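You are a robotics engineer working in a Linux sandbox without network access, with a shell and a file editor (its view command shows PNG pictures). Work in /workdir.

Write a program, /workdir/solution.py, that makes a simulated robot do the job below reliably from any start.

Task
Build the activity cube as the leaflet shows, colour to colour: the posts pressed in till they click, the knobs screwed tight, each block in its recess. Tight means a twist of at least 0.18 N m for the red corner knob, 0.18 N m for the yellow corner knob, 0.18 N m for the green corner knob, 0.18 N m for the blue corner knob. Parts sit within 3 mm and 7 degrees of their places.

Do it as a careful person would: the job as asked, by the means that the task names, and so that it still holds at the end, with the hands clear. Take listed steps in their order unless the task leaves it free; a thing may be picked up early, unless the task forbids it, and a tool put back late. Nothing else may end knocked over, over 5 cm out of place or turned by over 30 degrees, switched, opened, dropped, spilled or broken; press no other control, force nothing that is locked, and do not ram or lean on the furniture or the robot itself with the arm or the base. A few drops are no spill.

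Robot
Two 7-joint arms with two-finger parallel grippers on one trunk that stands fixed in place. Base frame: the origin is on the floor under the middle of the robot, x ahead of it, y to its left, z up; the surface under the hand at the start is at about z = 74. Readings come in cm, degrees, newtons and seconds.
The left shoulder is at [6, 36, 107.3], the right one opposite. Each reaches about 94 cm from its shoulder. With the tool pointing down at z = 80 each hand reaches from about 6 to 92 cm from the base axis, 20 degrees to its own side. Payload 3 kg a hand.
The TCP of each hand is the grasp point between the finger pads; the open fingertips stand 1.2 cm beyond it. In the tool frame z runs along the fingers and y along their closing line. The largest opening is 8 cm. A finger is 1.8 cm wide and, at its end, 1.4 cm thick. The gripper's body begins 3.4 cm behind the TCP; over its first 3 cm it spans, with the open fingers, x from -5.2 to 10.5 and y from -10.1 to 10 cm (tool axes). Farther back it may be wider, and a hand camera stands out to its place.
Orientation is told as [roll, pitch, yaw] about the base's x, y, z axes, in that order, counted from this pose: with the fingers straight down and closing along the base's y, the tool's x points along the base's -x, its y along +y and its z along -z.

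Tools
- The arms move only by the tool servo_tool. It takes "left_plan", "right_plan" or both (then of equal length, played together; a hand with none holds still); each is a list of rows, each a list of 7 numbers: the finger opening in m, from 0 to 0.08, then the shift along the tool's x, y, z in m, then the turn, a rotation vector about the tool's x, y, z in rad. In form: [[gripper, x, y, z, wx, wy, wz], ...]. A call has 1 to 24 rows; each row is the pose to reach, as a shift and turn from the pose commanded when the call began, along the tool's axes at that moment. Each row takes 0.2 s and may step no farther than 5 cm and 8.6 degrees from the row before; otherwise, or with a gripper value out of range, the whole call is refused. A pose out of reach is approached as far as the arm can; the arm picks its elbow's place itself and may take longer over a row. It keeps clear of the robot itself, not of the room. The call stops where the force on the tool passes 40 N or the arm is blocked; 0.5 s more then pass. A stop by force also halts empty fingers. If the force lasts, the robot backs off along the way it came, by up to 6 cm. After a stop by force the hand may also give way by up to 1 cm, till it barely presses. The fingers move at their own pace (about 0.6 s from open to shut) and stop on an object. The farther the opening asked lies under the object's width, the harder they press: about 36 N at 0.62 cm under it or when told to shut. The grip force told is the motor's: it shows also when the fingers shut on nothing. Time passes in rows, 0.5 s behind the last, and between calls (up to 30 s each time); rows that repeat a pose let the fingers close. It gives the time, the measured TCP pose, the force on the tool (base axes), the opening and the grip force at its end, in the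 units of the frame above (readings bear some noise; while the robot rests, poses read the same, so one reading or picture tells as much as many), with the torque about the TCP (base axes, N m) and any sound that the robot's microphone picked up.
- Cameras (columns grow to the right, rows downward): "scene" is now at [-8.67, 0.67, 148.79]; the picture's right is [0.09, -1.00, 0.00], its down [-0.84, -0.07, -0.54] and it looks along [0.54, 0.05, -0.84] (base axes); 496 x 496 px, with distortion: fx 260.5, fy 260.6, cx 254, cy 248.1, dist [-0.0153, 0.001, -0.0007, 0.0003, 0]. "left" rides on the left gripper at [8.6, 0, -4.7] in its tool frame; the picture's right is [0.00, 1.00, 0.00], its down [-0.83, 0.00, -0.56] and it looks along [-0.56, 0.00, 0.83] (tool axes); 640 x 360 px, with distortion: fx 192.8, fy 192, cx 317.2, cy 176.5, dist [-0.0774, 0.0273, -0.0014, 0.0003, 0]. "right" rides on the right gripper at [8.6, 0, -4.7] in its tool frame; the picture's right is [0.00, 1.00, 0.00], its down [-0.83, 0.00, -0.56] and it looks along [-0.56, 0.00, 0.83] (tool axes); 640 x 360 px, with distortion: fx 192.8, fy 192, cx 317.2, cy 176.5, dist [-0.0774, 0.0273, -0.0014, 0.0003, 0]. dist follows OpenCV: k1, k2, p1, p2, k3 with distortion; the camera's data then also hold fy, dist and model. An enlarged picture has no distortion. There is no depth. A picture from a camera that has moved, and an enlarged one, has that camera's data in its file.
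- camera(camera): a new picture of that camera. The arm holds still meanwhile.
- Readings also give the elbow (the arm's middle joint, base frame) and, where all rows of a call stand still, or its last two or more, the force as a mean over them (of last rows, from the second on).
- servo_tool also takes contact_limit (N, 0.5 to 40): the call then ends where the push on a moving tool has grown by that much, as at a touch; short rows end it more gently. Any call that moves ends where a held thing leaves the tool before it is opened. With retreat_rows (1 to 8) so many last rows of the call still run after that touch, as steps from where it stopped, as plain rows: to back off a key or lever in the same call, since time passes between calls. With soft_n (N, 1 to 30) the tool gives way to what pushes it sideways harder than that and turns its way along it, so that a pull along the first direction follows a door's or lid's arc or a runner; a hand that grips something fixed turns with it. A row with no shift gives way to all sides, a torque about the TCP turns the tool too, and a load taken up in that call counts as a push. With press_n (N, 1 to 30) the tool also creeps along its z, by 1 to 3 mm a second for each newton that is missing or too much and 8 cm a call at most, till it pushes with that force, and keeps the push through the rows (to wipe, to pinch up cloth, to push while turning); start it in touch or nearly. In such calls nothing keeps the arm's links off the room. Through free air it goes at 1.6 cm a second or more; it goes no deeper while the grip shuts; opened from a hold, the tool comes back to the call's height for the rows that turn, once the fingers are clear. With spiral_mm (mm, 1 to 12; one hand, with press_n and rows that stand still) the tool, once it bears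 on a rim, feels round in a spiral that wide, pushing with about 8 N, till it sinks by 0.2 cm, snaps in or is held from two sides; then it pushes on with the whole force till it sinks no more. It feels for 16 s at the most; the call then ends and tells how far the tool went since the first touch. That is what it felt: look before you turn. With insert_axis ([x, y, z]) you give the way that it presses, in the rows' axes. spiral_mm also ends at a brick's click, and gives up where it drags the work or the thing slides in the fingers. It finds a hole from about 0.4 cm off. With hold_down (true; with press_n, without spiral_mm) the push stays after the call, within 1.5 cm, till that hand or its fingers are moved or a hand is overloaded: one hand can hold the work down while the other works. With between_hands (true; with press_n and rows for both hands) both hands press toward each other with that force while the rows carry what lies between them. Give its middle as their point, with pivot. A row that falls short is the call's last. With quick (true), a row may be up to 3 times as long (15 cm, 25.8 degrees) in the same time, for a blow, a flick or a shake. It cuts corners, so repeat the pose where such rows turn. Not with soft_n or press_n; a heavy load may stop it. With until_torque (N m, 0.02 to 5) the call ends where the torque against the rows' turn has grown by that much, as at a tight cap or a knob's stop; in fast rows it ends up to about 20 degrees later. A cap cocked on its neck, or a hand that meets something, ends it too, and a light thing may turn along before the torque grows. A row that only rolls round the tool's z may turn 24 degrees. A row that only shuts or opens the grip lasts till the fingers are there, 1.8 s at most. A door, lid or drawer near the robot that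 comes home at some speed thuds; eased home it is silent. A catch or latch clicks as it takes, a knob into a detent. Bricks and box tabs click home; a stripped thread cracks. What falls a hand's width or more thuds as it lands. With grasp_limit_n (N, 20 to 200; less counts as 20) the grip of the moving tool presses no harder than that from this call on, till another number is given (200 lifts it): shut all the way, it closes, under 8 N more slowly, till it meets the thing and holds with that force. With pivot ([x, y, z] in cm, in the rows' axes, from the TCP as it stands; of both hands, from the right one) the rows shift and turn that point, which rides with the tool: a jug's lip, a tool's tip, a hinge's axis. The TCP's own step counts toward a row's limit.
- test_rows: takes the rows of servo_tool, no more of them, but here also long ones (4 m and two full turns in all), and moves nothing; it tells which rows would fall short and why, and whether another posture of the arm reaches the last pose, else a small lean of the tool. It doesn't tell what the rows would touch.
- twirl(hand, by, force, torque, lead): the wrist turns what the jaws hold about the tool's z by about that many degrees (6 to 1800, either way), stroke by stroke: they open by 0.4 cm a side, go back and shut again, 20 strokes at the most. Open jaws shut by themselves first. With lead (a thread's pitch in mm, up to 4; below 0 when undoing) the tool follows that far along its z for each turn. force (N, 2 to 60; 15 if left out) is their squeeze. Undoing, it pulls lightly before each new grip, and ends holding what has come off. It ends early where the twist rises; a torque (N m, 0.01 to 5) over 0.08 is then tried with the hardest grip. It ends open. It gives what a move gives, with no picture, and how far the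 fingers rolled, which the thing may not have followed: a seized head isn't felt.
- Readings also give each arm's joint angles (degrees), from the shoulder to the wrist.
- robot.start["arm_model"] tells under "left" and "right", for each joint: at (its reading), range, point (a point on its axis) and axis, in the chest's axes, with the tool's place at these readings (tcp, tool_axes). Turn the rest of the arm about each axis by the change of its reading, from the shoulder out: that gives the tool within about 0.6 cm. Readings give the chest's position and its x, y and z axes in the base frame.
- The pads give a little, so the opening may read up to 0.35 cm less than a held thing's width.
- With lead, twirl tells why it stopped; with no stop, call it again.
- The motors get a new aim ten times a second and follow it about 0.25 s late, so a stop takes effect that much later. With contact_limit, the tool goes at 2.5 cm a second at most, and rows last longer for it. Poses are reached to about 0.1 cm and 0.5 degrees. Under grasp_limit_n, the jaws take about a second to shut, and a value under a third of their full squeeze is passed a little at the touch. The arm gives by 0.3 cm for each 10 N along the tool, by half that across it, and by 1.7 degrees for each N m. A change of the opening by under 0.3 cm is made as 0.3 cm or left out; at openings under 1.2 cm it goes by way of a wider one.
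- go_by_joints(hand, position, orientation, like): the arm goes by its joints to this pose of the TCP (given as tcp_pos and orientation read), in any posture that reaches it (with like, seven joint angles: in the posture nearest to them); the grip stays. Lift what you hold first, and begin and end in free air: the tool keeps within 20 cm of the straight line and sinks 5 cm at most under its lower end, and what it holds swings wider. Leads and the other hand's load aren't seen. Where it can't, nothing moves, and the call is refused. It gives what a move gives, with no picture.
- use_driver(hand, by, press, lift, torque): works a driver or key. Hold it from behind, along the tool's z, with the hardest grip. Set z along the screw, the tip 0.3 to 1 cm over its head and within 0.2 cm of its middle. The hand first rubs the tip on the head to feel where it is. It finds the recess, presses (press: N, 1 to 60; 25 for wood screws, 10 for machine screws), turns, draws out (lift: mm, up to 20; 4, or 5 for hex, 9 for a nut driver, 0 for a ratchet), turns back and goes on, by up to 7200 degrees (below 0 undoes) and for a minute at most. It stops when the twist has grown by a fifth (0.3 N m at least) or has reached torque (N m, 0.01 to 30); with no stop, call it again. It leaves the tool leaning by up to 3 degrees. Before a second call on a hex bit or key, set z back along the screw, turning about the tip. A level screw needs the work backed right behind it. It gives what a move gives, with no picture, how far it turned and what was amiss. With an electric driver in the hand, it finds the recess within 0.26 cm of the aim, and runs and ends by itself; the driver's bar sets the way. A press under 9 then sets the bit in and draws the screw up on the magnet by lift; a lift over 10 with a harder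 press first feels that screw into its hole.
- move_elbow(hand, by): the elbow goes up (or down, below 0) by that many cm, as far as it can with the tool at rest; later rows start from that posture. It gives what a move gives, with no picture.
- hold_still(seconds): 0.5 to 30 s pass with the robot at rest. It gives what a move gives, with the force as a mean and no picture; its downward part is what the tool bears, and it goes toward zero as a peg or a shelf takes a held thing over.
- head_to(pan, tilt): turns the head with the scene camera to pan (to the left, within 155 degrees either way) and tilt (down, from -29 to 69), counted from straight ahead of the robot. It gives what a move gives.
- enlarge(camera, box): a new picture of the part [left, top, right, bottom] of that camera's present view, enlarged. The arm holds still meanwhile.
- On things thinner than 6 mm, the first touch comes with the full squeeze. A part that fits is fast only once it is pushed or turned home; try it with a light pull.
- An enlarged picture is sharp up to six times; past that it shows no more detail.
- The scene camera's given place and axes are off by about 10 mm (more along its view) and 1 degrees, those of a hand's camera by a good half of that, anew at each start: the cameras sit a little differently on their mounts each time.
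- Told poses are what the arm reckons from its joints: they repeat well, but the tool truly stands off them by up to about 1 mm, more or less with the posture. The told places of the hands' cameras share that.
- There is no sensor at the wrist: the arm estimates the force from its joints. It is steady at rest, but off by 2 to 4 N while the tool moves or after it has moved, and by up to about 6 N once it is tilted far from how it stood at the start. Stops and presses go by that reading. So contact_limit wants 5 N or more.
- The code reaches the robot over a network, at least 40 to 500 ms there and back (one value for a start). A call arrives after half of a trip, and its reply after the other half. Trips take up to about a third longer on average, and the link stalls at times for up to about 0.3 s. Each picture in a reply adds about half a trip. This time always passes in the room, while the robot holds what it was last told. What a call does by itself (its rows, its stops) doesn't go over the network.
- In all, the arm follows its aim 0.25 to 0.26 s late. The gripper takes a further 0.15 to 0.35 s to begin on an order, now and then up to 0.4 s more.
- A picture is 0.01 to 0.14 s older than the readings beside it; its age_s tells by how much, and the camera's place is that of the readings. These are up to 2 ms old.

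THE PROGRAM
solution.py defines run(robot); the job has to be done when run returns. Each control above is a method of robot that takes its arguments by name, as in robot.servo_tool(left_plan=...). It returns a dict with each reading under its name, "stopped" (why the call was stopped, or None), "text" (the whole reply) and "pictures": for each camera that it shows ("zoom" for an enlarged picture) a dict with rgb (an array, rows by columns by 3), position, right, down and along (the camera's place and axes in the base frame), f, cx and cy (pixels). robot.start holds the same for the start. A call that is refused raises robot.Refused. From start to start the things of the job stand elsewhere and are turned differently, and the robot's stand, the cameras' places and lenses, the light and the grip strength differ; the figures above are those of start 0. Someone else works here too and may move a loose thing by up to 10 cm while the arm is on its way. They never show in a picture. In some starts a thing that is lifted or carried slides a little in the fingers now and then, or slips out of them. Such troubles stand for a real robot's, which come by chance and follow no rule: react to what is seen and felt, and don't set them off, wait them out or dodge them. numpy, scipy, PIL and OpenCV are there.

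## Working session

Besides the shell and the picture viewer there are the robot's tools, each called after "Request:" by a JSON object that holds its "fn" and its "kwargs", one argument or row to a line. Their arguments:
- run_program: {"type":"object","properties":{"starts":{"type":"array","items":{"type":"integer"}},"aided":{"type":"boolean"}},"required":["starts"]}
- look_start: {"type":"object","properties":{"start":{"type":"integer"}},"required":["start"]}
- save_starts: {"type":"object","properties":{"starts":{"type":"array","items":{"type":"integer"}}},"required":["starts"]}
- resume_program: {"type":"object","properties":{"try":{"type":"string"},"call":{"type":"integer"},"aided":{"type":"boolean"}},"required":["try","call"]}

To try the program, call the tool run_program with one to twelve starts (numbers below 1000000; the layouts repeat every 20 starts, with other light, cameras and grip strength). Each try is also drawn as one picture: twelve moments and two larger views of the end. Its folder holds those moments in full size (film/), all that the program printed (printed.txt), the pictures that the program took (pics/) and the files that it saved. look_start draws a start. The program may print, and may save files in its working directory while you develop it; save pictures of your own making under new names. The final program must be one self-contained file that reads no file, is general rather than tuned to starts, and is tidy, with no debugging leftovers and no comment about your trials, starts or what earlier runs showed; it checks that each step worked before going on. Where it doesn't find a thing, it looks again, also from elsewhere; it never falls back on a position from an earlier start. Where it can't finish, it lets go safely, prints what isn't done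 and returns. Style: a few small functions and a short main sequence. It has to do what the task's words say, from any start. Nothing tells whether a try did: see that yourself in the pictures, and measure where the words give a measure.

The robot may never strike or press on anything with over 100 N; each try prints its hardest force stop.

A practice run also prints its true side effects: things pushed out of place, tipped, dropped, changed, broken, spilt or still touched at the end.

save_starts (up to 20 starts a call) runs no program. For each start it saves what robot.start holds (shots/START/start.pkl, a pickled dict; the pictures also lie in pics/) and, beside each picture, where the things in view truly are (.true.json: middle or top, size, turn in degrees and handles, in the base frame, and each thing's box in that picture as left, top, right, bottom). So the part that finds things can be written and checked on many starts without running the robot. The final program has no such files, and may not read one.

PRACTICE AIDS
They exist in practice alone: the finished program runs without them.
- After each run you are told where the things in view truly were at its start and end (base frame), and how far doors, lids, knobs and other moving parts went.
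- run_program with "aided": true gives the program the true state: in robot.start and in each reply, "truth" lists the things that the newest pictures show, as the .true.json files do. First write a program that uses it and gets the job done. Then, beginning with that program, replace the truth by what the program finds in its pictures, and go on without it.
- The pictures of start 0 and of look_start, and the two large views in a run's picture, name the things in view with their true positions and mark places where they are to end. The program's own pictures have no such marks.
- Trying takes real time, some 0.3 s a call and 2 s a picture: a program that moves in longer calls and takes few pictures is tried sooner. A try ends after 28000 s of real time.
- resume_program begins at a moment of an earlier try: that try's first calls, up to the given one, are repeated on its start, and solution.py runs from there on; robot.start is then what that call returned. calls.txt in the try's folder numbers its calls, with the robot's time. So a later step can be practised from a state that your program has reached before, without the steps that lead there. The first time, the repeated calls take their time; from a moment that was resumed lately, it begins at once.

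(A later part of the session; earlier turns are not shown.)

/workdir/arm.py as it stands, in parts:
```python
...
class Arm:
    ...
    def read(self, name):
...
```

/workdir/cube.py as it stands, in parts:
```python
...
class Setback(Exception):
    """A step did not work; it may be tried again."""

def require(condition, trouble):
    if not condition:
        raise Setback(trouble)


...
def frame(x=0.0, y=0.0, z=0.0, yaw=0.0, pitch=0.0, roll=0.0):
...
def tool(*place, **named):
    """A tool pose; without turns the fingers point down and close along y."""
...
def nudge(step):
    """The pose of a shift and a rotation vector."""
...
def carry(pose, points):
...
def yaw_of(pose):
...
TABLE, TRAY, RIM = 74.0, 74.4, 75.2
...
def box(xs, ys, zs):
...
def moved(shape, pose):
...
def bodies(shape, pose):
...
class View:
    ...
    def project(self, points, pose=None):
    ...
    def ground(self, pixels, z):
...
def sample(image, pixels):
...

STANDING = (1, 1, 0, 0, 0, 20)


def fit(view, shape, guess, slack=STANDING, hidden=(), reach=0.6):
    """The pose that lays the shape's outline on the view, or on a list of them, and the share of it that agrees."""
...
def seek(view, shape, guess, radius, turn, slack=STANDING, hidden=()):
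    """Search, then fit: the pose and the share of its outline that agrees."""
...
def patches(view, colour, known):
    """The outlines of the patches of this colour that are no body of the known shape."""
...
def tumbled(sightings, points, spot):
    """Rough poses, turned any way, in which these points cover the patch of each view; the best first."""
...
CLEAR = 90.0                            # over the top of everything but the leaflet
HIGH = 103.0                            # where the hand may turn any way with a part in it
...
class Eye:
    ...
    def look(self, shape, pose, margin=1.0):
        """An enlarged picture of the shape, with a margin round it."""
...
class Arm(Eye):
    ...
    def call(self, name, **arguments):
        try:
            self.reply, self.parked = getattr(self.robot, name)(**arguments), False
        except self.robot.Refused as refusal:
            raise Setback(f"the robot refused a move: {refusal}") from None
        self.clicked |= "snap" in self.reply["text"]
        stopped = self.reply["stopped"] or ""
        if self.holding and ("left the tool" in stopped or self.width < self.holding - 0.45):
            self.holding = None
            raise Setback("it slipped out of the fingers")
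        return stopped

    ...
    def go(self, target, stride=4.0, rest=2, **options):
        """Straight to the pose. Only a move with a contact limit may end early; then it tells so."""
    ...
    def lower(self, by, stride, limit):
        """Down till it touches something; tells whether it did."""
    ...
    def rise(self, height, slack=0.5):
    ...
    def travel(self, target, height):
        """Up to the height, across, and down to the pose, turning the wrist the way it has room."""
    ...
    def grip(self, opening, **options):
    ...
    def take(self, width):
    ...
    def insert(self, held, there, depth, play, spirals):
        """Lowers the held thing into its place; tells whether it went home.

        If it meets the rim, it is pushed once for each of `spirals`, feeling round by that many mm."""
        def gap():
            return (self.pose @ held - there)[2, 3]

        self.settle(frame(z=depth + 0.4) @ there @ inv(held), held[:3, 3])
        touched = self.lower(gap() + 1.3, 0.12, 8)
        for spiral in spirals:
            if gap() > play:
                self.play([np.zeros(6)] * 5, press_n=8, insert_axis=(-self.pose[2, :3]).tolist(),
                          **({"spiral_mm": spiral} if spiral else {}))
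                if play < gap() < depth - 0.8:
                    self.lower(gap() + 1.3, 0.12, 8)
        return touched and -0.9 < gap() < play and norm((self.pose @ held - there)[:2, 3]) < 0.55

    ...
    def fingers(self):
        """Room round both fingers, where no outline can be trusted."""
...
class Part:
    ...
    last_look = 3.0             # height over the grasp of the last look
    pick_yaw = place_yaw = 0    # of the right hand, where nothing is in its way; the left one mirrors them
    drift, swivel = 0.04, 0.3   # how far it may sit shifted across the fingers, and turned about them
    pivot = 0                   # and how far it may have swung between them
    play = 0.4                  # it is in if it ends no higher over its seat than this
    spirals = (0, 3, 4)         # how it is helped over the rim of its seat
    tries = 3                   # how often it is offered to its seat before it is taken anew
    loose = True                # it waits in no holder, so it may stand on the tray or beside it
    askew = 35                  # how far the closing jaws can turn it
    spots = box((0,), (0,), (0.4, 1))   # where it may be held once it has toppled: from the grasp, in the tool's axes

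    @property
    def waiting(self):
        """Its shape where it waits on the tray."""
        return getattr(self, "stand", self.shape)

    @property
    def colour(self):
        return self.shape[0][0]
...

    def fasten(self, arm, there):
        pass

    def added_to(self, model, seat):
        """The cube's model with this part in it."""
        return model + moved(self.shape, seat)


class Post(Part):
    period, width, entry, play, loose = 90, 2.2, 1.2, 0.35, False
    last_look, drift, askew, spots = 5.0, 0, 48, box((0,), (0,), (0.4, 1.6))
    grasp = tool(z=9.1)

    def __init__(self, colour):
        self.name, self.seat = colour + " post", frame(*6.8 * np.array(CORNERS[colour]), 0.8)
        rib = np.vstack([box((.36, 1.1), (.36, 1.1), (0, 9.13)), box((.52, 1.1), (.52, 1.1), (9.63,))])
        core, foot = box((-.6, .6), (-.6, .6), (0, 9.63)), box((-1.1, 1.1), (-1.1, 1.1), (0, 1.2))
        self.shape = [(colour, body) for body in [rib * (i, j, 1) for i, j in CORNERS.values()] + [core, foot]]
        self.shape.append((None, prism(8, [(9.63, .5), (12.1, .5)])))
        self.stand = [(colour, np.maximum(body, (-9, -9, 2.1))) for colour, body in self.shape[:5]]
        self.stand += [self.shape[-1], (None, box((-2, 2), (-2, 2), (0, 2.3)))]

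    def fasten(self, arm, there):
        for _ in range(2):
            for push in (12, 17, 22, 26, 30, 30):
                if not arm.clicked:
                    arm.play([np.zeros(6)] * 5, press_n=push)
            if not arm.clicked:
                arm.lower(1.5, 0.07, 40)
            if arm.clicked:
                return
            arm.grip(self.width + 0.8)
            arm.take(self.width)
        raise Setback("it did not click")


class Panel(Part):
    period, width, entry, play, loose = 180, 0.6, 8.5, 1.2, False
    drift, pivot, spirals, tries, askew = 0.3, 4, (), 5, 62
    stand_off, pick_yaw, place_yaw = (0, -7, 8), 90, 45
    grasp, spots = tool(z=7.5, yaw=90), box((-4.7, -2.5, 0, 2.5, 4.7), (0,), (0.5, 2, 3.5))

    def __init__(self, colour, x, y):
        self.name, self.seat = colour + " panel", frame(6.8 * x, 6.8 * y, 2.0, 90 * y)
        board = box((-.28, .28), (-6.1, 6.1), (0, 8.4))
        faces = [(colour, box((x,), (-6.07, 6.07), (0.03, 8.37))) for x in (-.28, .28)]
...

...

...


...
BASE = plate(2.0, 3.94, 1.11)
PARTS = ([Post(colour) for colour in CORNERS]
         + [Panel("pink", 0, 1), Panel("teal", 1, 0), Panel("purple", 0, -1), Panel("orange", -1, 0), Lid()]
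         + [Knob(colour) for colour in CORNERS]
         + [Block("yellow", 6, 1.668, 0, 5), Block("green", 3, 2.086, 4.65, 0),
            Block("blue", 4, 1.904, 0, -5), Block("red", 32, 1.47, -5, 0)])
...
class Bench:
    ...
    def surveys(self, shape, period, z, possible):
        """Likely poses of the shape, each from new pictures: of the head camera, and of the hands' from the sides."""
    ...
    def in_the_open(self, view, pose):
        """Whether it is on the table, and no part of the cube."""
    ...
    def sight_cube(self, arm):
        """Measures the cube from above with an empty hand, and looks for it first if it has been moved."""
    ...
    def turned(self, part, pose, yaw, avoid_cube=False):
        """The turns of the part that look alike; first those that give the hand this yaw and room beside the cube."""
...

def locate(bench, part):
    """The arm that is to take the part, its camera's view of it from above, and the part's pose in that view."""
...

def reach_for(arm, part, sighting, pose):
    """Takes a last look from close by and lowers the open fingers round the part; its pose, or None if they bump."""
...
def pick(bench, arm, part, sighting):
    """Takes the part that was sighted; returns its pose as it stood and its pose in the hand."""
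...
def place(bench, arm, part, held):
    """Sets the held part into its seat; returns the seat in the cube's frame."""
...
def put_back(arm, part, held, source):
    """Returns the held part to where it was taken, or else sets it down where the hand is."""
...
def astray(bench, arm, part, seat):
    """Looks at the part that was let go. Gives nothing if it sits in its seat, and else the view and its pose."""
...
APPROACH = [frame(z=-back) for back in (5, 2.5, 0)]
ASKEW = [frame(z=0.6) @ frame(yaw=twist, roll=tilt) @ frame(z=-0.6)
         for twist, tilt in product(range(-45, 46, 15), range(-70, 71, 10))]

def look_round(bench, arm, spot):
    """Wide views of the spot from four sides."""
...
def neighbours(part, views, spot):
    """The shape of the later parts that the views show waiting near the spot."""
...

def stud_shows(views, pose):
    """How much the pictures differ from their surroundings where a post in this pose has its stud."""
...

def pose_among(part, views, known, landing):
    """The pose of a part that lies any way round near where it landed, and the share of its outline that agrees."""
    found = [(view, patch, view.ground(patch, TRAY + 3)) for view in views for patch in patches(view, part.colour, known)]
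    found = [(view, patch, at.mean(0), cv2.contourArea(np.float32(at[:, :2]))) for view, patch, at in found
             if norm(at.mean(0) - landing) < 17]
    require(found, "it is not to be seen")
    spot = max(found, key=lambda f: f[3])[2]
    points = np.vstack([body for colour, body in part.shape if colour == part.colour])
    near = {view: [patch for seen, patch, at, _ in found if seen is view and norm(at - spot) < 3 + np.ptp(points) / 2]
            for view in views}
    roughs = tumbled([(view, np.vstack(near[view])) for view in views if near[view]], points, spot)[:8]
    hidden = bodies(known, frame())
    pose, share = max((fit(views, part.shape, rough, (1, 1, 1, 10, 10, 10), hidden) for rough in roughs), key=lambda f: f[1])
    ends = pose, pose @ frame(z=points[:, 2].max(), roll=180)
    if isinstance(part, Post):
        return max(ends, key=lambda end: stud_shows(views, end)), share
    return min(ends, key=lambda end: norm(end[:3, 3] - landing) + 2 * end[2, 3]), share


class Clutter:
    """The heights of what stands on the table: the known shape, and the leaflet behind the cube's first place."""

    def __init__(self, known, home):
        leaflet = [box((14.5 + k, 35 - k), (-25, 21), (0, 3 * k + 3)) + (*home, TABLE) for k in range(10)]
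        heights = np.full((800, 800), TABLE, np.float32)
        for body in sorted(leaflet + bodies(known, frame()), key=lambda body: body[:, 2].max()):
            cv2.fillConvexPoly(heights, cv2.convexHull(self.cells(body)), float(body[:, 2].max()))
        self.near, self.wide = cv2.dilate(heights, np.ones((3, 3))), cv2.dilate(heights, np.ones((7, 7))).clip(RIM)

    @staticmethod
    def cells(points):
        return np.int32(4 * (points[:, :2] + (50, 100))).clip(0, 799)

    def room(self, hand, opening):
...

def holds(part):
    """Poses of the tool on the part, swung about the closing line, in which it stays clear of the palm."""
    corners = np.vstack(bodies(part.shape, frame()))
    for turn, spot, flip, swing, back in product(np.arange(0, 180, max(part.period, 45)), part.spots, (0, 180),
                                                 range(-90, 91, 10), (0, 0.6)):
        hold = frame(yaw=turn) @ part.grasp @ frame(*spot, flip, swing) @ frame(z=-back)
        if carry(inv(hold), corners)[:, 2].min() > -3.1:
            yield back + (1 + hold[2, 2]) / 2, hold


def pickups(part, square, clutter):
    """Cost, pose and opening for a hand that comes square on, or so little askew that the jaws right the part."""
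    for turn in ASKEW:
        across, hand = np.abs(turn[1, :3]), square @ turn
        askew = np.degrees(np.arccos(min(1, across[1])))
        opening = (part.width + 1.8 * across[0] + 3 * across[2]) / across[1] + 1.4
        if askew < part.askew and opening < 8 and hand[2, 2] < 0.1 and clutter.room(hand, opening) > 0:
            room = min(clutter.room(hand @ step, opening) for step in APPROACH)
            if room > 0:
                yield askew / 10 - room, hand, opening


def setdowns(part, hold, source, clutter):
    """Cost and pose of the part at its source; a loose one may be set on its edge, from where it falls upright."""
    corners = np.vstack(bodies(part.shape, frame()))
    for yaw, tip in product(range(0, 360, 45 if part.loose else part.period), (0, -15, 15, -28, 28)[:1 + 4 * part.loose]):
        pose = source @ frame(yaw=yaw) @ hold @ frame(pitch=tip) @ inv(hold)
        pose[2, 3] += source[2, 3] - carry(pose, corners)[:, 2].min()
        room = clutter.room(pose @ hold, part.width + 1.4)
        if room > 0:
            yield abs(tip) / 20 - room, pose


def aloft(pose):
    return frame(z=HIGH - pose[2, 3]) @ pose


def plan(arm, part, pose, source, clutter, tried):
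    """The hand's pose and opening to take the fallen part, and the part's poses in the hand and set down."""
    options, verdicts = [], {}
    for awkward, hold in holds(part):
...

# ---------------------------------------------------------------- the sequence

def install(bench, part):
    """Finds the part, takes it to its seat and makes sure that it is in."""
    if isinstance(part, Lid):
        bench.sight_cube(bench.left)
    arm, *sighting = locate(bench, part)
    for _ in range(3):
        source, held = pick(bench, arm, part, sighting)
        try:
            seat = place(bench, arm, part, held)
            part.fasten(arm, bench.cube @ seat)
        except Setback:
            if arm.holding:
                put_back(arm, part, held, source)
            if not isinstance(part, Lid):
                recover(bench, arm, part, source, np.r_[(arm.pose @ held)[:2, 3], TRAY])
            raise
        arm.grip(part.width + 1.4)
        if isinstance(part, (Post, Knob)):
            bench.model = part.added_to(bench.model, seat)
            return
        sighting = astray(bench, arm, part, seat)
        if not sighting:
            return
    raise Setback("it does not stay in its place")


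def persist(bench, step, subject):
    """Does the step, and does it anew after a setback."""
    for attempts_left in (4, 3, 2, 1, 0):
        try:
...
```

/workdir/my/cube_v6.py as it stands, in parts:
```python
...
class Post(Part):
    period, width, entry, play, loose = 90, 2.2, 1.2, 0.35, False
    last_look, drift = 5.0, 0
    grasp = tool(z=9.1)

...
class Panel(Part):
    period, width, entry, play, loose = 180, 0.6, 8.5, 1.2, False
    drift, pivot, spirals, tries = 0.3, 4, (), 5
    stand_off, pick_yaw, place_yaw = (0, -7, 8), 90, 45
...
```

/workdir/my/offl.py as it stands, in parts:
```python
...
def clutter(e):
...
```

View /workdir/my/a.png

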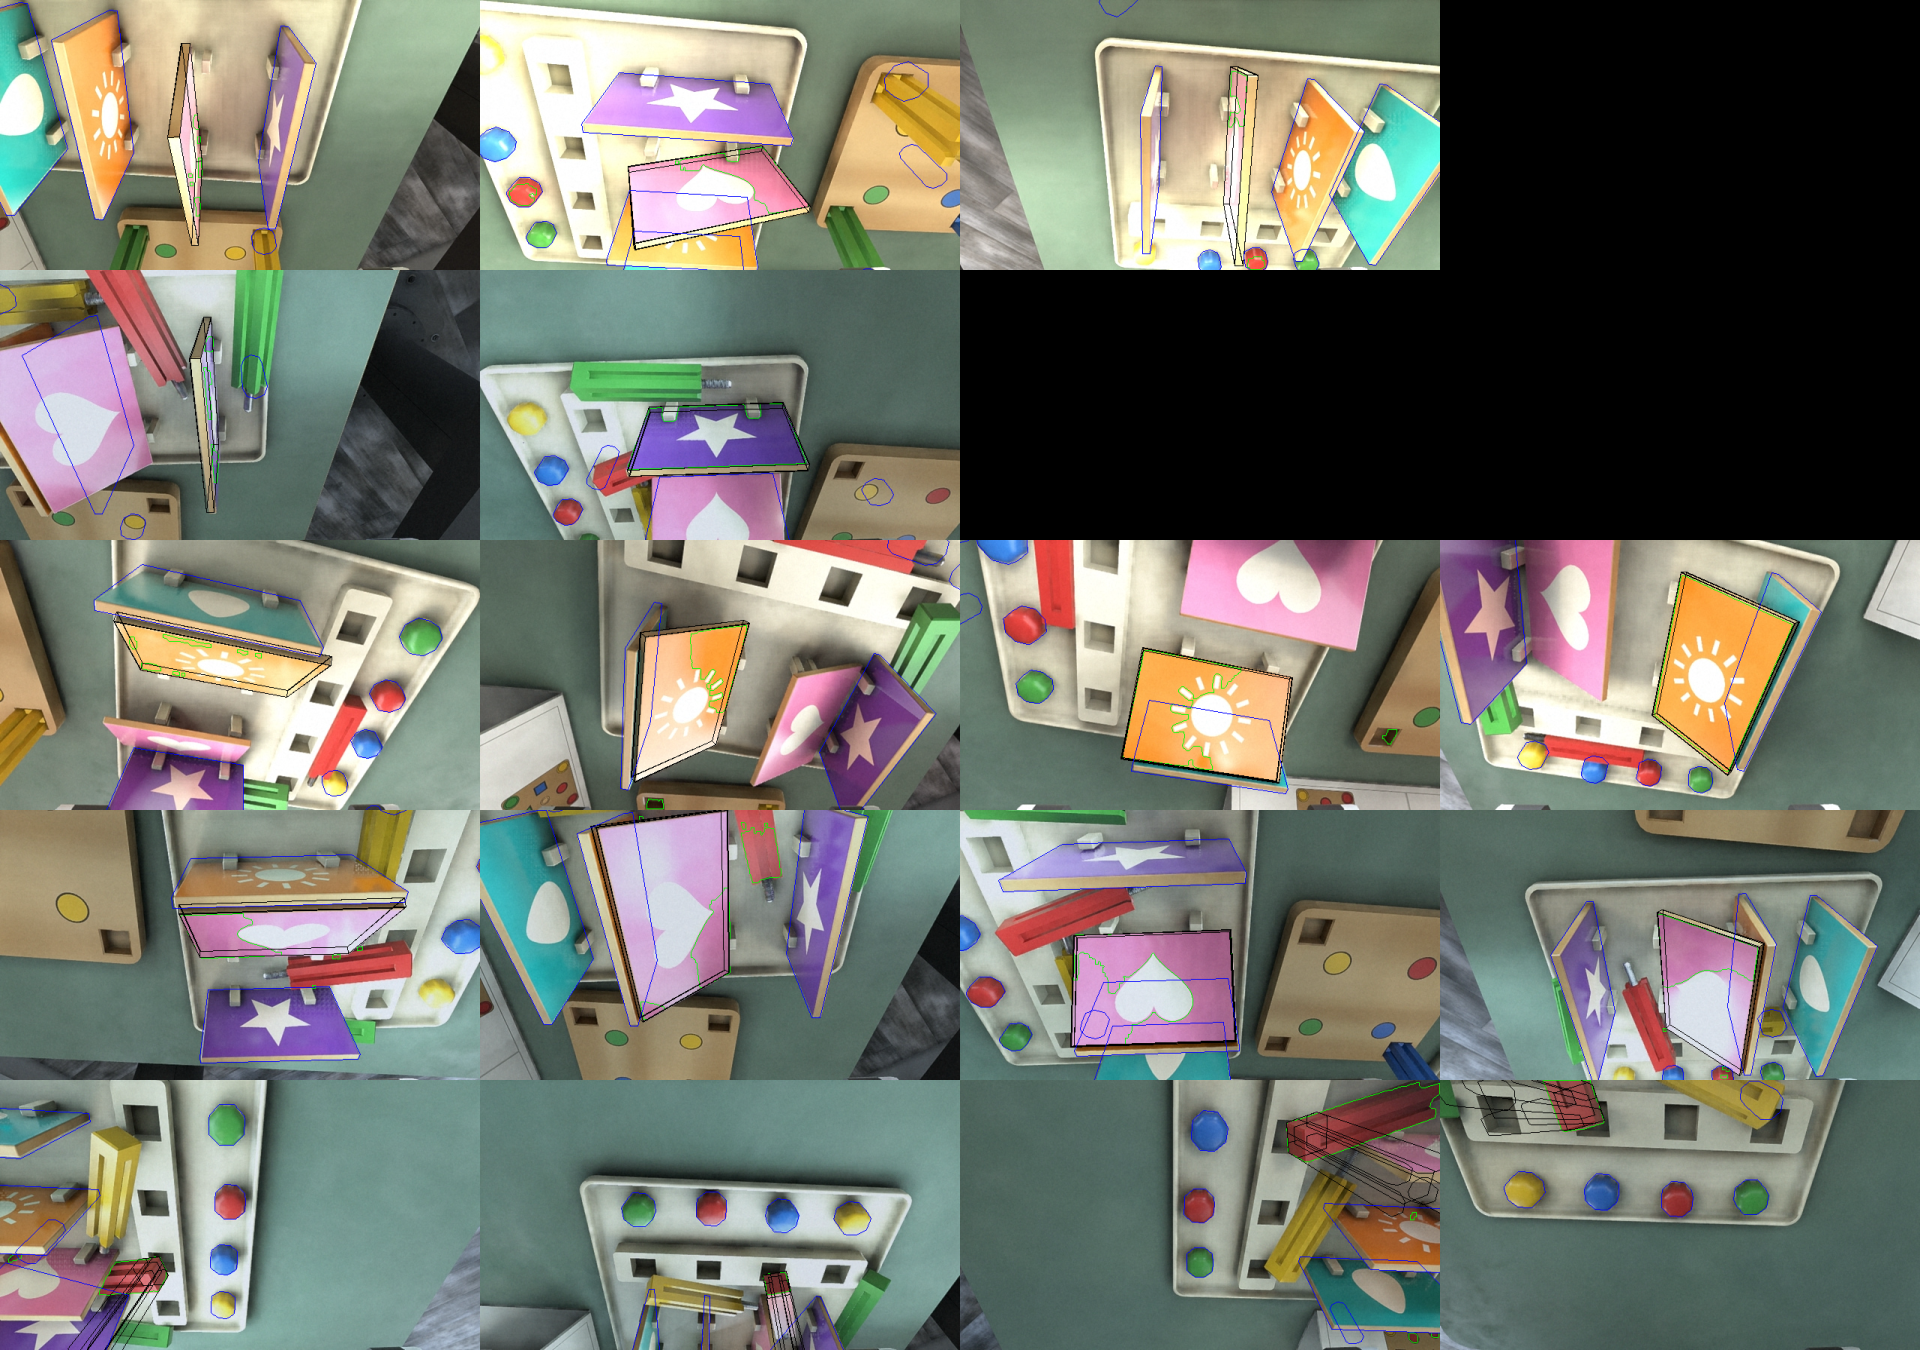

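```bash
cd /workdir && python - <<'E'
s=open('cube.py').read()
def rep(a,b,n=1):
    global s
    assert s.count(a)>=1,a
    s=s.replace(a,b,n)
rep('''def require(condition, trouble):''','''class Slip(Setback):
    """The held part has left the fingers."""


def require(condition, trouble):''')
rep('''raise Setback("it slipped out of the fingers")''','''raise Slip("it slipped out of the fingers")''')
rep('''STANDING = (1, 1, 0, 0, 0, 20)
''','''STANDING, TOPPLED = (1, 1, 0, 0, 0, 20), (1, 1, 1, 10, 10, 10)
''')
# footing
rep('''    def fasten(self, arm, there):
        pass
''','''    def footing(self, views, pose, landing):
        """How much speaks for this end of the toppled part being its foot."""
        return pose[2, 2]

    def fasten(self, arm, there):
        pass
''')
rep('''    def fasten(self, arm, there):
        for _ in range(2):
            for push''','''    def footing(self, views, pose, landing):
        """How much the pictures differ from their surroundings where it would have its stud."""
        contrast = 0
        for view in views:
            line, depth = view.project(carry(pose, box((0,), (0,), np.linspace(10.3, 11.7, 8))))
            across = (line[-1] - line[0])[::-1] * (1, -1)
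            across *= view.f / depth.mean() / (norm(across) + 1e-9)
            strip = sample(view.rgb, line[:, None] + np.array([-0.85, -0.3, 0, 0.3, 0.85])[:, None] * across)
            contrast += np.minimum(*[norm(strip[:, 1:4] - strip[:, [k]], axis=2).max(1) for k in (0, 4)]).mean()
        return contrast

    def fasten(self, arm, there):
        for _ in range(2):
            for push''')
rep('''    def added_to(self, model, seat):
        return model + moved(self.shape[-1:], seat)
''','''    def footing(self, views, pose, landing):
        return -norm(pose[:3, 3] - landing)

    def added_to(self, model, seat):
        return model + moved(self.shape[-1:], seat)
''')
rep('''    def fasten(self, arm, there):
        """Starts it under''','''    def footing(self, views, pose, landing):
        return fit(views, self.shape, pose, TOPPLED)[1]

    def fasten(self, arm, there):
        """Starts it under''')
rep("0.3, 4, (), 5, 62","0.3, 4, (), 5, 72")
# locate / sight
a=s.index('def locate(bench, part):'); b=s.index('def reach_for(')
s=s[:a]+'''def sight(bench, arm, part, pose, enough=(0.65, 0.5)):
    """The hand camera's view of the part from above and its pose in that view, if it stands near this pose."""
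    arm.opening = part.width + 1.6
    for needed in enough:
        pose = bench.turned(part, pose, -arm.sign * part.pick_yaw, part.loose)[0]
        arm.travel(pose @ part.grasp @ frame(*np.multiply(part.stand_off, (1, -1, -1))), CLEAR + 2)
        view = arm.look(part.waiting, pose, 4)
        pose, share = seek(view, part.waiting, pose, 4, min(part.period / 2, 60), hidden=arm.fingers())
        if share > needed:
            return view, pose
        if share < 0.25:
            break
    return None


def locate(bench, part):
    """The arm that is to take the part, and its sighting of it."""
    empty = []

    def possible(view, pose):
        return bench.in_the_open(view, pose) and all(norm(pose[:2, 3] - place) > 1.5 for place in empty)

    for guess in bench.surveys(part.waiting, part.period, TRAY, possible):
        arm = bench.left if guess[1, 3] > bench.cube[1, 3] else bench.right
        sighting = sight(bench, arm, part, guess)
        if sighting:
            return arm, sighting
        empty.append(guess[:2, 3])
    raise Setback("it is not to be seen")


'''+s[b:]
a=s.index('def stud_shows('); b=s.index('class Clutter:')
s=s[:a]+'''def pose_among(part, views, known, landing):
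    """The pose of a part that lies any way round near where it landed, and the share of its outline that agrees."""
    found = [(view, patch, view.ground(patch, TRAY + 3)) for view in views for patch in patches(view, part.colour, known)]
    found = [(view, patch, at.mean(0), cv2.contourArea(np.float32(at[:, :2]))) for view, patch, at in found
             if norm(at.mean(0) - landing) < 20]
    require(found, "it is not to be seen")
    spot = max(found, key=lambda f: f[3])[2]
    points = np.vstack([body for colour, body in part.shape if colour == part.colour])
    near = {view: [patch for seen, patch, at, _ in found if seen is view and norm(at - spot) < 3 + np.ptp(points) / 2]
            for view in views}
    roughs = tumbled([(view, np.vstack(near[view])) for view in views if near[view]], points, spot)[:8]
    hidden = bodies(known, frame())
    pose, share = max((fit(views, part.shape, rough, TOPPLED, hidden) for rough in roughs), key=lambda f: f[1])
    over = pose @ frame(z=points[:, 2].max(), roll=180)
    return max(pose, over, key=lambda end: part.footing(views, end, landing)), share


def examine(bench, arm, part, landing):
    """The pose of a part that has fallen, and the shape of what stands round it."""
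    built = moved(sum((moved(done.shape, done.seat) for done in PARTS[:PARTS.index(part)]), BASE), bench.cube)
    spot = landing + (0, 0, 3)
    for _ in range(2):
        views = look_round(bench, arm, spot)
        known = built + neighbours(part, views, spot)
        pose, share = pose_among(part, views, known, landing)
        aimed, spot = spot, np.vstack(bodies(part.shape, pose)).mean(0)
        if share > 0.5 and norm(spot[:2] - aimed[:2]) < 6:
            break
    require(share > 0.33, "it cannot be made out where it fell")
    return pose, known


'''+s[b:]
a=s.index('def holds('); b=s.index('# ---------------------------------------------------------------- the sequence')
s=s[:a]+'''def holds(part):
    """Cost and pose of the tool on the part, swung about the closing line, for all holds that keep it off the palm."""
    corners = np.vstack(bodies(part.shape, frame()))
    for turn, spot, flip, swing, back in product(np.arange(0, 180, max(part.period, 45)), part.spots, (0, 180),
                                                 range(-90, 91, 10), (0, 0.6)):
        hold = frame(yaw=turn) @ part.grasp @ frame(*spot, flip, swing) @ frame(z=-back)
        if carry(inv(hold), corners)[:, 2].min() > -3.1:
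            yield back + (1 + hold[2, 2]) / 2, hold


def pickups(part, pose, hold, clutter):
    """Cost, pose and opening of a hand that comes square on, or so little askew that the jaws right the part."""
    corners = np.vstack([body for colour, body in part.shape if colour])
    bulk = box(*[np.linspace(low, high, int((high - low) / 0.3) + 2) for low, high in zip(corners.min(0), corners.max(0))])
    bulk = bulk[norm(bulk - hold[:3, 3], axis=1) < 5]
    for turn in ASKEW:
        hand, askew = pose @ hold @ turn, np.degrees(np.arccos(min(1, turn[1, 1])))
        if askew < part.askew and -1.01 < hand[2, 2] < 0.1 and abs(hand[2, 1]) < 0.7:
            x, y, z = carry(inv(hold @ turn), bulk).T
            between = (np.abs(x) < 1.1) & (z < 1.35)
            hand, opening = hand @ frame(y=(y[between].min() + y[between].max()) / 2), np.ptp(y[between]) + 1.2
            if opening < 8 and clutter.room(hand, opening) > 0:
                room = min(clutter.room(hand @ step, opening) for step in APPROACH)
                if room > 0:
                    yield askew / 10 + 2 * max(0, z[between].min() + 0.8) - room, hand, opening


def setdowns(part, hold, clearing, clutter):
    """Cost and pose of the part stood in the clearing; a squat one may be set on its edge, to fall upright."""
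    corners = np.vstack(bodies(part.shape, frame()))
    for yaw, tip in product(range(0, 360, 45), (0, -15, 15, -28, 28)[:1 + 4 * part.loose]):
        pose = frame(*clearing, yaw) @ hold @ frame(pitch=tip) @ inv(hold)
        pose[2, 3] += TABLE - carry(pose, corners)[:, 2].min()
        room = clutter.room(pose @ hold, part.width + 1.6)
        if room > 0:
            yield abs(tip) / 20 - room / 2, pose


def plan(arm, part, pose, clearing, clutter, tried):
    """The hand's pose and opening to take the fallen part, and the part's poses in the hand and set down."""
    options, verdicts = [], {}
    for awkward, hold in holds(part):
        rests = list(setdowns(part, hold, clearing, clutter))
        for cost, hand, opening in pickups(part, pose, hold, clutter) if rests else ():
            cost += awkward + 3 * sum(norm(hand[:3] - old[:3]) < 1.5 for old in tried)
            options += [(cost + more, hand, opening, inv(hold), rest) for more, rest in rests]

    def within_reach(*way):
        key = tuple((way[-1][:3, :3] * 4).round().ravel()), len(way)
        if key not in verdicts and len(verdicts) < 80:
            verdicts[key] = arm.reaches([frame(z=HIGH - way[0][2, 3]) @ way[0], *way])
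        return verdicts.get(key)

    for _, hand, opening, held, rest in sorted(options, key=lambda option: option[0]):
        if within_reach(hand @ APPROACH[0], hand) and within_reach(rest @ inv(held)):
            return hand, opening, held, rest
    raise Setback("the hand finds no way to it")


def pinch(arm, part, hand):
    """Comes in along the fingers, shuts them, and lifts, so that the part turns square between them."""
    arm.travel(hand @ APPROACH[0], HIGH)
    if arm.go(hand, 0.4, rest=1, contact_limit=10) and norm(arm.pose[:3, 3] - hand[:3, 3]) > 0.6:
        arm.go(hand @ APPROACH[0])
        raise Setback("the fingers bumped into something")
    arm.grip(0)
    arm.go(frame(z=10) @ hand, 1.0)
    arm.take(part.width)


def stand_up(bench, arm, part, landing, tried):
    """Takes the fallen part as it lies and stands it on the bare table beside the tray; returns where it stands."""
    pose, known = examine(bench, arm, part, landing)
    if pose[2, 2] < 0.998:
        station = tool(48, 28 * arm.sign, HIGH, arm.easy_yaw)
        arm.travel(station, HIGH)
        clearing = (*bench.home + (-4, 48 * arm.sign), TABLE)
        hand, arm.opening, held, pose = plan(arm, part, pose, clearing, Clutter(known, bench.home), tried)
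        tried.append(hand)
        pinch(arm, part, hand)
        try:
            arm.travel(station, HIGH)
            arm.travel(frame(z=2.5) @ pose @ inv(held), HIGH)
            arm.lower(4.5, 0.25, 7)
        finally:
            landing[:2] = (arm.pose @ held)[:2, 3]
        for gap in (0.7, 1.6):
            arm.grip(part.width + gap)
        arm.rise(HIGH - 5)
        pose = frame(*pose[:2, 3], TABLE, yaw_of(pose))
    return frame(*pose[:3, 3], yaw_of(pose))


def recover(bench, arm, part, source, landing):
    """A new sighting of a part that has left the fingers; it is stood up first if it has toppled."""
    tried, enough = [], (0.72,)
    for attempts in range(4):
        sighting = sight(bench, arm, part, source, enough)
        if sighting:
            return sighting
        try:
            source, enough = stand_up(bench, arm, part, landing, tried), (0.65, 0.6)
        except Setback as trouble:
            require(len(tried) > attempts - 1, trouble)
            arm.grip(min(8.0, arm.width + 1.4))
    raise Setback("it cannot be stood up")


'''+s[b:]
a=s.index('def install(bench, part):'); b=s.index('def persist(')
s=s[:a]+'''def install(bench, part):
    """Finds the part, takes it to its seat and makes sure that it is in."""
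    if isinstance(part, Lid):
        bench.sight_cube(bench.left)
    arm, sighting = locate(bench, part)
    for _ in range(4):
        source, held = pick(bench, arm, part, sighting)
        try:
            seat = place(bench, arm, part, held)
            part.fasten(arm, bench.cube @ seat)
        except Setback as trouble:
            require(arm.holding or isinstance(trouble, Slip), trouble)
            if arm.holding:
                put_back(arm, part, held, source)
            require(not isinstance(part, Lid), trouble)
            print("Setback:", trouble)
            sighting = recover(bench, arm, part, source, np.r_[(arm.pose @ held)[:2, 3], TRAY])
            continue
        arm.grip(part.width + 1.4)
        if isinstance(part, (Post, Knob)):
            bench.model = part.added_to(bench.model, seat)
            return
        sighting = astray(bench, arm, part, seat)
        if not sighting:
            return
    raise Setback("it does not stay in its place")


'''+s[b:]
rep('''insert_axis=(-self.pose[2, :3]).tolist(),
                          **({"spiral_mm": spiral} if spiral else {}))''','''**({"spiral_mm": spiral} if spiral else {}))''')
open('cube.py','w').write(s)
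E
diff <(sed -n '/    def insert/,/    def twirl/p' my/cube_v6.py) <(sed -n '/    def insert/,/    def twirl/p' cube.py); diff <(sed -n '/^def put_back/,/^def astray/p' my/cube_v6.py) <(sed -n '/^def put_back/,/^def astray/p' cube.py); sed -n '/^def likeliest/,/^    best/p' cube.py; grep -h "fit recover" runs/035_*/log.txt | awk '{print $NF}' | sort -g | tail -60 | tr '\n' ' '
cat > my/offr.py <<'E'
import sys,pickle,glob,time; sys.path.insert(0,'/workdir')
import numpy as np, cube as C, dev
from cube import *
np.set_printoptions(precision=1)
class FakeArm:
    def reaches(s,w): return True
def load(a):
    run,i=a.split(':'); r,s=run.split('_')
    return pickle.load(open(f'runs/{int(r):03d}_start{s}/fallen.pkl','rb'))[int(i)]
for a in sys.argv[1:]:
    e=load(a); p=[q for q in PARTS if q.name==e['part']][0]; pose=e['pose']; t0=time.time(); cl=Clutter(e['shape'],e['home'])
    try:
        hand,op,held,rest=plan(FakeArm(),p,pose,(*e['home']+(-4,-48),TABLE),cl,[]); put=rest@inv(held)
        print(a,e['part'],'tilt',int(np.degrees(np.arccos(pose[2,2]))),'askew',np.degrees(np.arccos(min(1,abs((pose@inv(held))[:3,1]@hand[:3,1])))).round(),'hand',hand[:3,3],'z',hand[:3,2],'x',hand[:3,0],'op',round(op,1),'room',round(cl.room(hand,op),1),'| hold',inv(held)[:3,3],inv(held)[:3,2],round(time.time()-t0),'s')
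    except Setback as x: print(a,e['part'],int(np.degrees(np.arccos(pose[2,2]))),x,round(time.time()-t0))
E
python my/offr.py 35_13:11 35_13:12 35_15:6 35_15:7 35_15:10 35_17:2 35_17:6 35_17:10 35_18:17 35_14:5 35_14:6 35_16:13 35_14:1 35_16:2 35_18:1 35_18:5 35_13:0
```

```text
6c6
<             return (inv(there) @ self.pose @ held)[2, 3]
---
>             return (self.pose @ held - there)[2, 3]
8c8
<         self.settle(there @ frame(z=depth + 0.4) @ inv(held), held[:3, 3])
---
>         self.settle(frame(z=depth + 0.4) @ there @ inv(held), held[:3, 3])
15c15
<         return touched and -0.9 < gap() < play and norm((inv(there) @ self.pose @ held)[:2, 3]) < 0.55
---
>         return touched and -0.9 < gap() < play and norm((self.pose @ held - there)[:2, 3]) < 0.55
4c4
<         arm.travel(source @ frame(z=4) @ inv(held), CLEAR + part.grasp[2, 3])
---
>         arm.travel(frame(z=4) @ source @ inv(held), CLEAR + part.grasp[2, 3])
7c7
<         arm.insert(held, source, 2.7, 0.5, (0,) if part.loose else part.spirals)
---
>         arm.insert(held, source, 2.7, 0.5, (0,) if part.loose else (3, 4))
def likeliest(cameras, shape, period, z, possible):
    """The best pose of the shape anywhere on the table, from one camera for each half of it; or None."""
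    found = []
    for camera, side in zip(cameras, (1, -1)):
        view = camera.look([(None, box((26, 84), (0, 52 * side), (TABLE, TABLE + 10)))], frame(), 4)
        for x, y, _ in box((41, 69), (13 * side, 39 * side), (0,)):
            found += [(score, pose, camera) for pose, score in search(view, shape, frame(x, y, z), 15, period / 2)
                      if score > 0.04 and possible(view, pose)]
    best = 0.0, None
0.73 0.73 0.73 0.73 0.74 0.74 0.74 0.74 0.74 0.77 0.77 0.77 0.77 0.77 0.77 0.77 0.77 0.77 0.77 0.77 0.77 0.77 0.77 0.77 0.77 0.77 0.77 0.77 0.77 0.78 0.78 0.78 0.78 0.78 0.78 0.79 0.79 0.79 0.79 0.79 0.79 0.79 0.82 0.85 0.85 0.86 0.97 0.97 0.97 0.98 1.0 1.0 1.0 1.0 1.0 1.0 1.0 1.0 1.0 1.0 35_13:11 purple panel tilt 48 askew 40.0 hand [ 56.7 -16.5  81.7] z [-0.1  0.  -1. ] x [ 0.  1. -0.] op 3.7 room 1.2 | hold [-0.  -2.5  7. ] [ 0.  0. -1.] 1 s
35_13:12 purple panel 89 the hand finds no way to it 1
35_15:6 purple panel tilt 49 askew 30.0 hand [ 54.  -15.9  81.5] z [-0.1  0.7 -0.7] x [0.6 0.6 0.5] op 3.5 room 2 | hold [-0.  -4.7  7. ] [ 0.   0.8 -0.6] 1 s
35_15:7 purple panel 100 the hand finds no way to it 1
35_15:10 orange panel tilt 90 askew 71.0 hand [ 71.  -16.4  78. ] z [-0.1  0.4 -0.9] x [-0.6 -0.8 -0.3] op 7.2 room 0.7 | hold [-0.  -4.7  7. ] [ 0.   0.5 -0.9] 1 s
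35_17:2 pink panel 90 the hand finds no way to it 1
35_17:6 teal panel 112 the hand finds no way to it 1
35_17:10 purple panel tilt 83 askew 69.0 hand [ 57.6 -20.7  78.6] z [-0.   0.8 -0.6] x [0.3 0.6 0.7] op 7.3 room 0.7 | hold [-0.  -4.7  7. ] [ 0.   0.5 -0.9] 1 s
35_18:17 teal panel 112 the hand finds no way to it 1
35_14:5 pink panel tilt 15 askew 57.0 hand [ 49.6 -21.4  81.2] z [-0.2 -0.  -1. ] x [ 0.8 -0.6 -0.2] op 5.6 room 2 | hold [-0.  -4.7  7. ] [ 0.   0.5 -0.9] 1 s
35_14:6 pink panel 123 the hand finds no way to it 1
35_16:13 pink panel tilt 89 askew 42.0 hand [ 57.1 -27.7  79.3] z [-0.2  0.4 -0.9] x [-1.   0.   0.2] op 4.2 room 1.1 | hold [0.  4.7 7. ] [-0. -1. -0.] 1 s
35_14:1 green post 103 the hand finds no way to it 0
35_16:2 yellow post 101 the hand finds no way to it 0
35_18:1 green post 93 the hand finds no way to it 0
35_18:5 yellow post 99 the hand finds no way to it 0
35_13:0 blue post 102 the hand finds no way to it 0
```

```bash
cd /workdir && python - <<'E'
s=open('cube.py').read(); v6=open('my/cube_v6.py').read()
def rep(a,b,n=1):
    global s
    assert s.count(a)>=1,a
    s=s.replace(a,b,n)
def section(t,a,b): i=t.index(a); return t[i:t.index(b,i)]
rep(section(s,'    def insert','    def twirl'),section(v6,'    def insert','    def twirl'))
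rep(section(s,'def put_back','def astray'),section(v6,'def put_back','def astray'))
rep('''    askew = 35                  # how far the closing jaws can turn it
    spots = box((0,), (0,), (0.4, 1))   # where it may be held once it has toppled: from the grasp, in the tool's axes
''','''    askew = 35                  # how far the closing jaws can turn it, once it has toppled
    spots = box((0,), (0,), (0.4, 1))   # where it may then be held: from the grasp, in the tool's axes
    tips = (0, -15, 15, -28, 28)        # and how far from upright it may be set down
''')
rep("last_look, drift, askew, spots = 5.0, 0, 48, box((0,), (0,), (0.4, 1.6))","last_look, drift = 5.0, 0\n    askew, spots, tips = 48, box((0,), (0,), (0.4, 1.6, 4, 6.5, 8)), (0, -90, 90)")
rep("drift, pivot, spirals, tries, askew = 0.3, 4, (), 5, 72","drift, pivot, spirals, tries = 0.3, 4, (), 5")
rep("grasp, spots = tool(z=7.5, yaw=90), box((-4.7, -2.5, 0, 2.5, 4.7), (0,), (0.5, 2, 3.5))","askew, spots, tips = 72, box((-4.7, -3.3, -1.6, 0, 1.6, 3.3, 4.7), (0,), (0.5, 1.9, 3.3, 4.7, 6.1)), (0, -90, 90)\n    grasp = tool(z=7.5, yaw=90)")
rep(section(s,'ASKEW = [','def look_round'),'''ASKEW = [frame(z=0.6) @ nudge([0, 0, 0, tilt, 0, twist]) @ frame(z=-0.6)
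         for tilt, twist in product(range(-70, 71, 10), range(-60, 61, 15))]


''')
rep("range(-90, 91, 10), (0, 0.6)):","range(-180, 180, 10), (0, 0.6)):")
rep('''    """Cost and pose of the part stood in the clearing; a squat one may be set on its edge, to fall upright."""''','''    """Cost and pose of the part in the clearing: upright, on an edge from where it falls upright, or on its side."""''')
rep("(0, -15, 15, -28, 28)[:1 + 4 * part.loose]):","part.tips):")
rep("-1.01 < hand[2, 2] < 0.1","hand[2, 2] < 0.1")
rep(section(s,'def stand_up(','# ---------------------------------------------------------------- the sequence'),'''def stand_up(bench, arm, part, landing, tried):
    """Takes the fallen part as it lies and sets it on the bare table beside the tray; returns its pose there.

    `landing` is kept at the place where it was last let go."""
    pose, known = examine(bench, arm, part, landing)
    if pose[2, 2] > 0.998:
        return pose
    station = tool(48, 28 * arm.sign, HIGH, arm.easy_yaw)
    arm.travel(station, HIGH)
    clearing = (*bench.home + (-4, 48 * arm.sign), TABLE)
    hand, arm.opening, held, pose = plan(arm, part, pose, clearing, Clutter(known, bench.home), tried)
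    tried.append(hand)
    pinch(arm, part, hand)
    try:
        arm.travel(station, HIGH)
        arm.travel(frame(z=2.5) @ pose @ inv(held), HIGH)
        arm.lower(5, 0.25, 7)
    finally:
        landing[:2] = (arm.pose @ held)[:2, 3]
    for gap in (0.7, 1.6):
        arm.grip(part.width + gap)
    arm.rise(HIGH)
    arm.go(station)
    return frame(z=TABLE - pose[2, 3]) @ pose


def recover(bench, arm, part, source, landing):
    """A new sighting of a part that has left the fingers; it is stood up first if it has toppled."""
    sighting, tried = sight(bench, arm, part, source, (0.72,)), []
    for _ in range(5):
        if not sighting:
            try:
                pose = stand_up(bench, arm, part, landing, tried)
                sighting = pose[2, 2] > 0.8 and sight(bench, arm, part, frame(*pose[:3, 3], yaw_of(pose)))
            except Setback as trouble:
                print("Setback:", trouble)
                arm.grip(min(8.0, arm.width + 1.4))
    require(sighting, "it cannot be stood up")
    return sighting


''')
open('cube.py','w').write(s)
E
python my/offr.py 35_13:11 35_13:12 35_15:7 35_15:10 35_17:2 35_17:6 35_17:10 35_18:17 35_14:1 35_16:2 35_18:1 35_18:5 35_13:0 35_13:5
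```

```text
35_13:11 purple panel tilt 48 askew 40.0 hand [ 56.6 -17.3  81.7] z [-0.1  0.  -1. ] x [ 0.  1. -0.] op 3.7 room 1.2 | hold [-0.  -3.3  7. ] [ 0.  0. -1.] 5 s
35_13:12 purple panel tilt 89 askew 67.0 hand [ 50.2 -17.6  78. ] z [ 0.5  0.3 -0.8] x [ 0.9 -0.3  0.4] op 6.1 room 0.3 | hold [-0.  -4.7  1.4] [0.  0.9 0.5] 4 s
35_15:7 purple panel tilt 100 askew 70.0 hand [ 47.5 -13.7  76.4] z [-0.1  0.2 -1. ] x [-0.7 -0.7 -0.1] op 6.0 room 2 | hold [0.  5.1 0.9] [-0.  -0.6  0.8] 4 s
35_15:10 orange panel tilt 90 askew 62.0 hand [ 71.8 -17.   77.9] z [-0.3  0.5 -0.9] x [-0.6 -0.7 -0.2] op 5.4 room 0.2 | hold [-0.  -5.1  7.5] [ 0.   0.6 -0.8] 4 s
35_17:2 pink panel 90 the hand finds no way to it 4
35_17:6 teal panel 112 the hand finds no way to it 4
35_17:10 purple panel tilt 83 askew 67.0 hand [ 58.1 -20.4  78.6] z [ 0.   0.7 -0.7] x [0.4 0.6 0.7] op 6.8 room 0.8 | hold [-0.  -4.7  7. ] [ 0.   0.9 -0.5] 4 s
35_18:17 teal panel tilt 112 askew 58.0 hand [ 68.2 -20.6  77.4] z [ 0.3  0.2 -0.9] x [ 0.8 -0.6  0.2] op 5.7 room 1.4 | hold [0.  4.7 1.4] [-0.  -0.5  0.9] 4 s
35_14:1 green post tilt 103 askew 20.0 hand [ 46.5 -27.7  78. ] z [ 0.3  0.1 -0.9] x [-0.1  1.   0.1] op 4.2 room 0.3 | hold [0.6 0.  0.9] [-0.9  0.   0.3] 2 s
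35_16:2 yellow post 101 the hand finds no way to it 2
35_18:1 green post tilt 93 askew 36.0 hand [ 44.6 -24.8  76.9] z [ 0.4  0.2 -0.9] x [0.3 0.9 0.4] op 5.0 room 0.1 | hold [0.6 0.  1. ] [-1.   0.   0.2] 2 s
35_18:5 yellow post 99 the hand finds no way to it 2
35_13:0 blue post 102 the hand finds no way to it 2
35_13:5 yellow post tilt 94 askew 10.0 hand [ 68.1 -32.4  77.2] z [-0.2  0.3 -1. ] x [-0.1 -1.  -0.3] op 3.7 room 1.9 | hold [-0.6 -0.   8.8] [ 1.   0.  -0.2] 2 s
```

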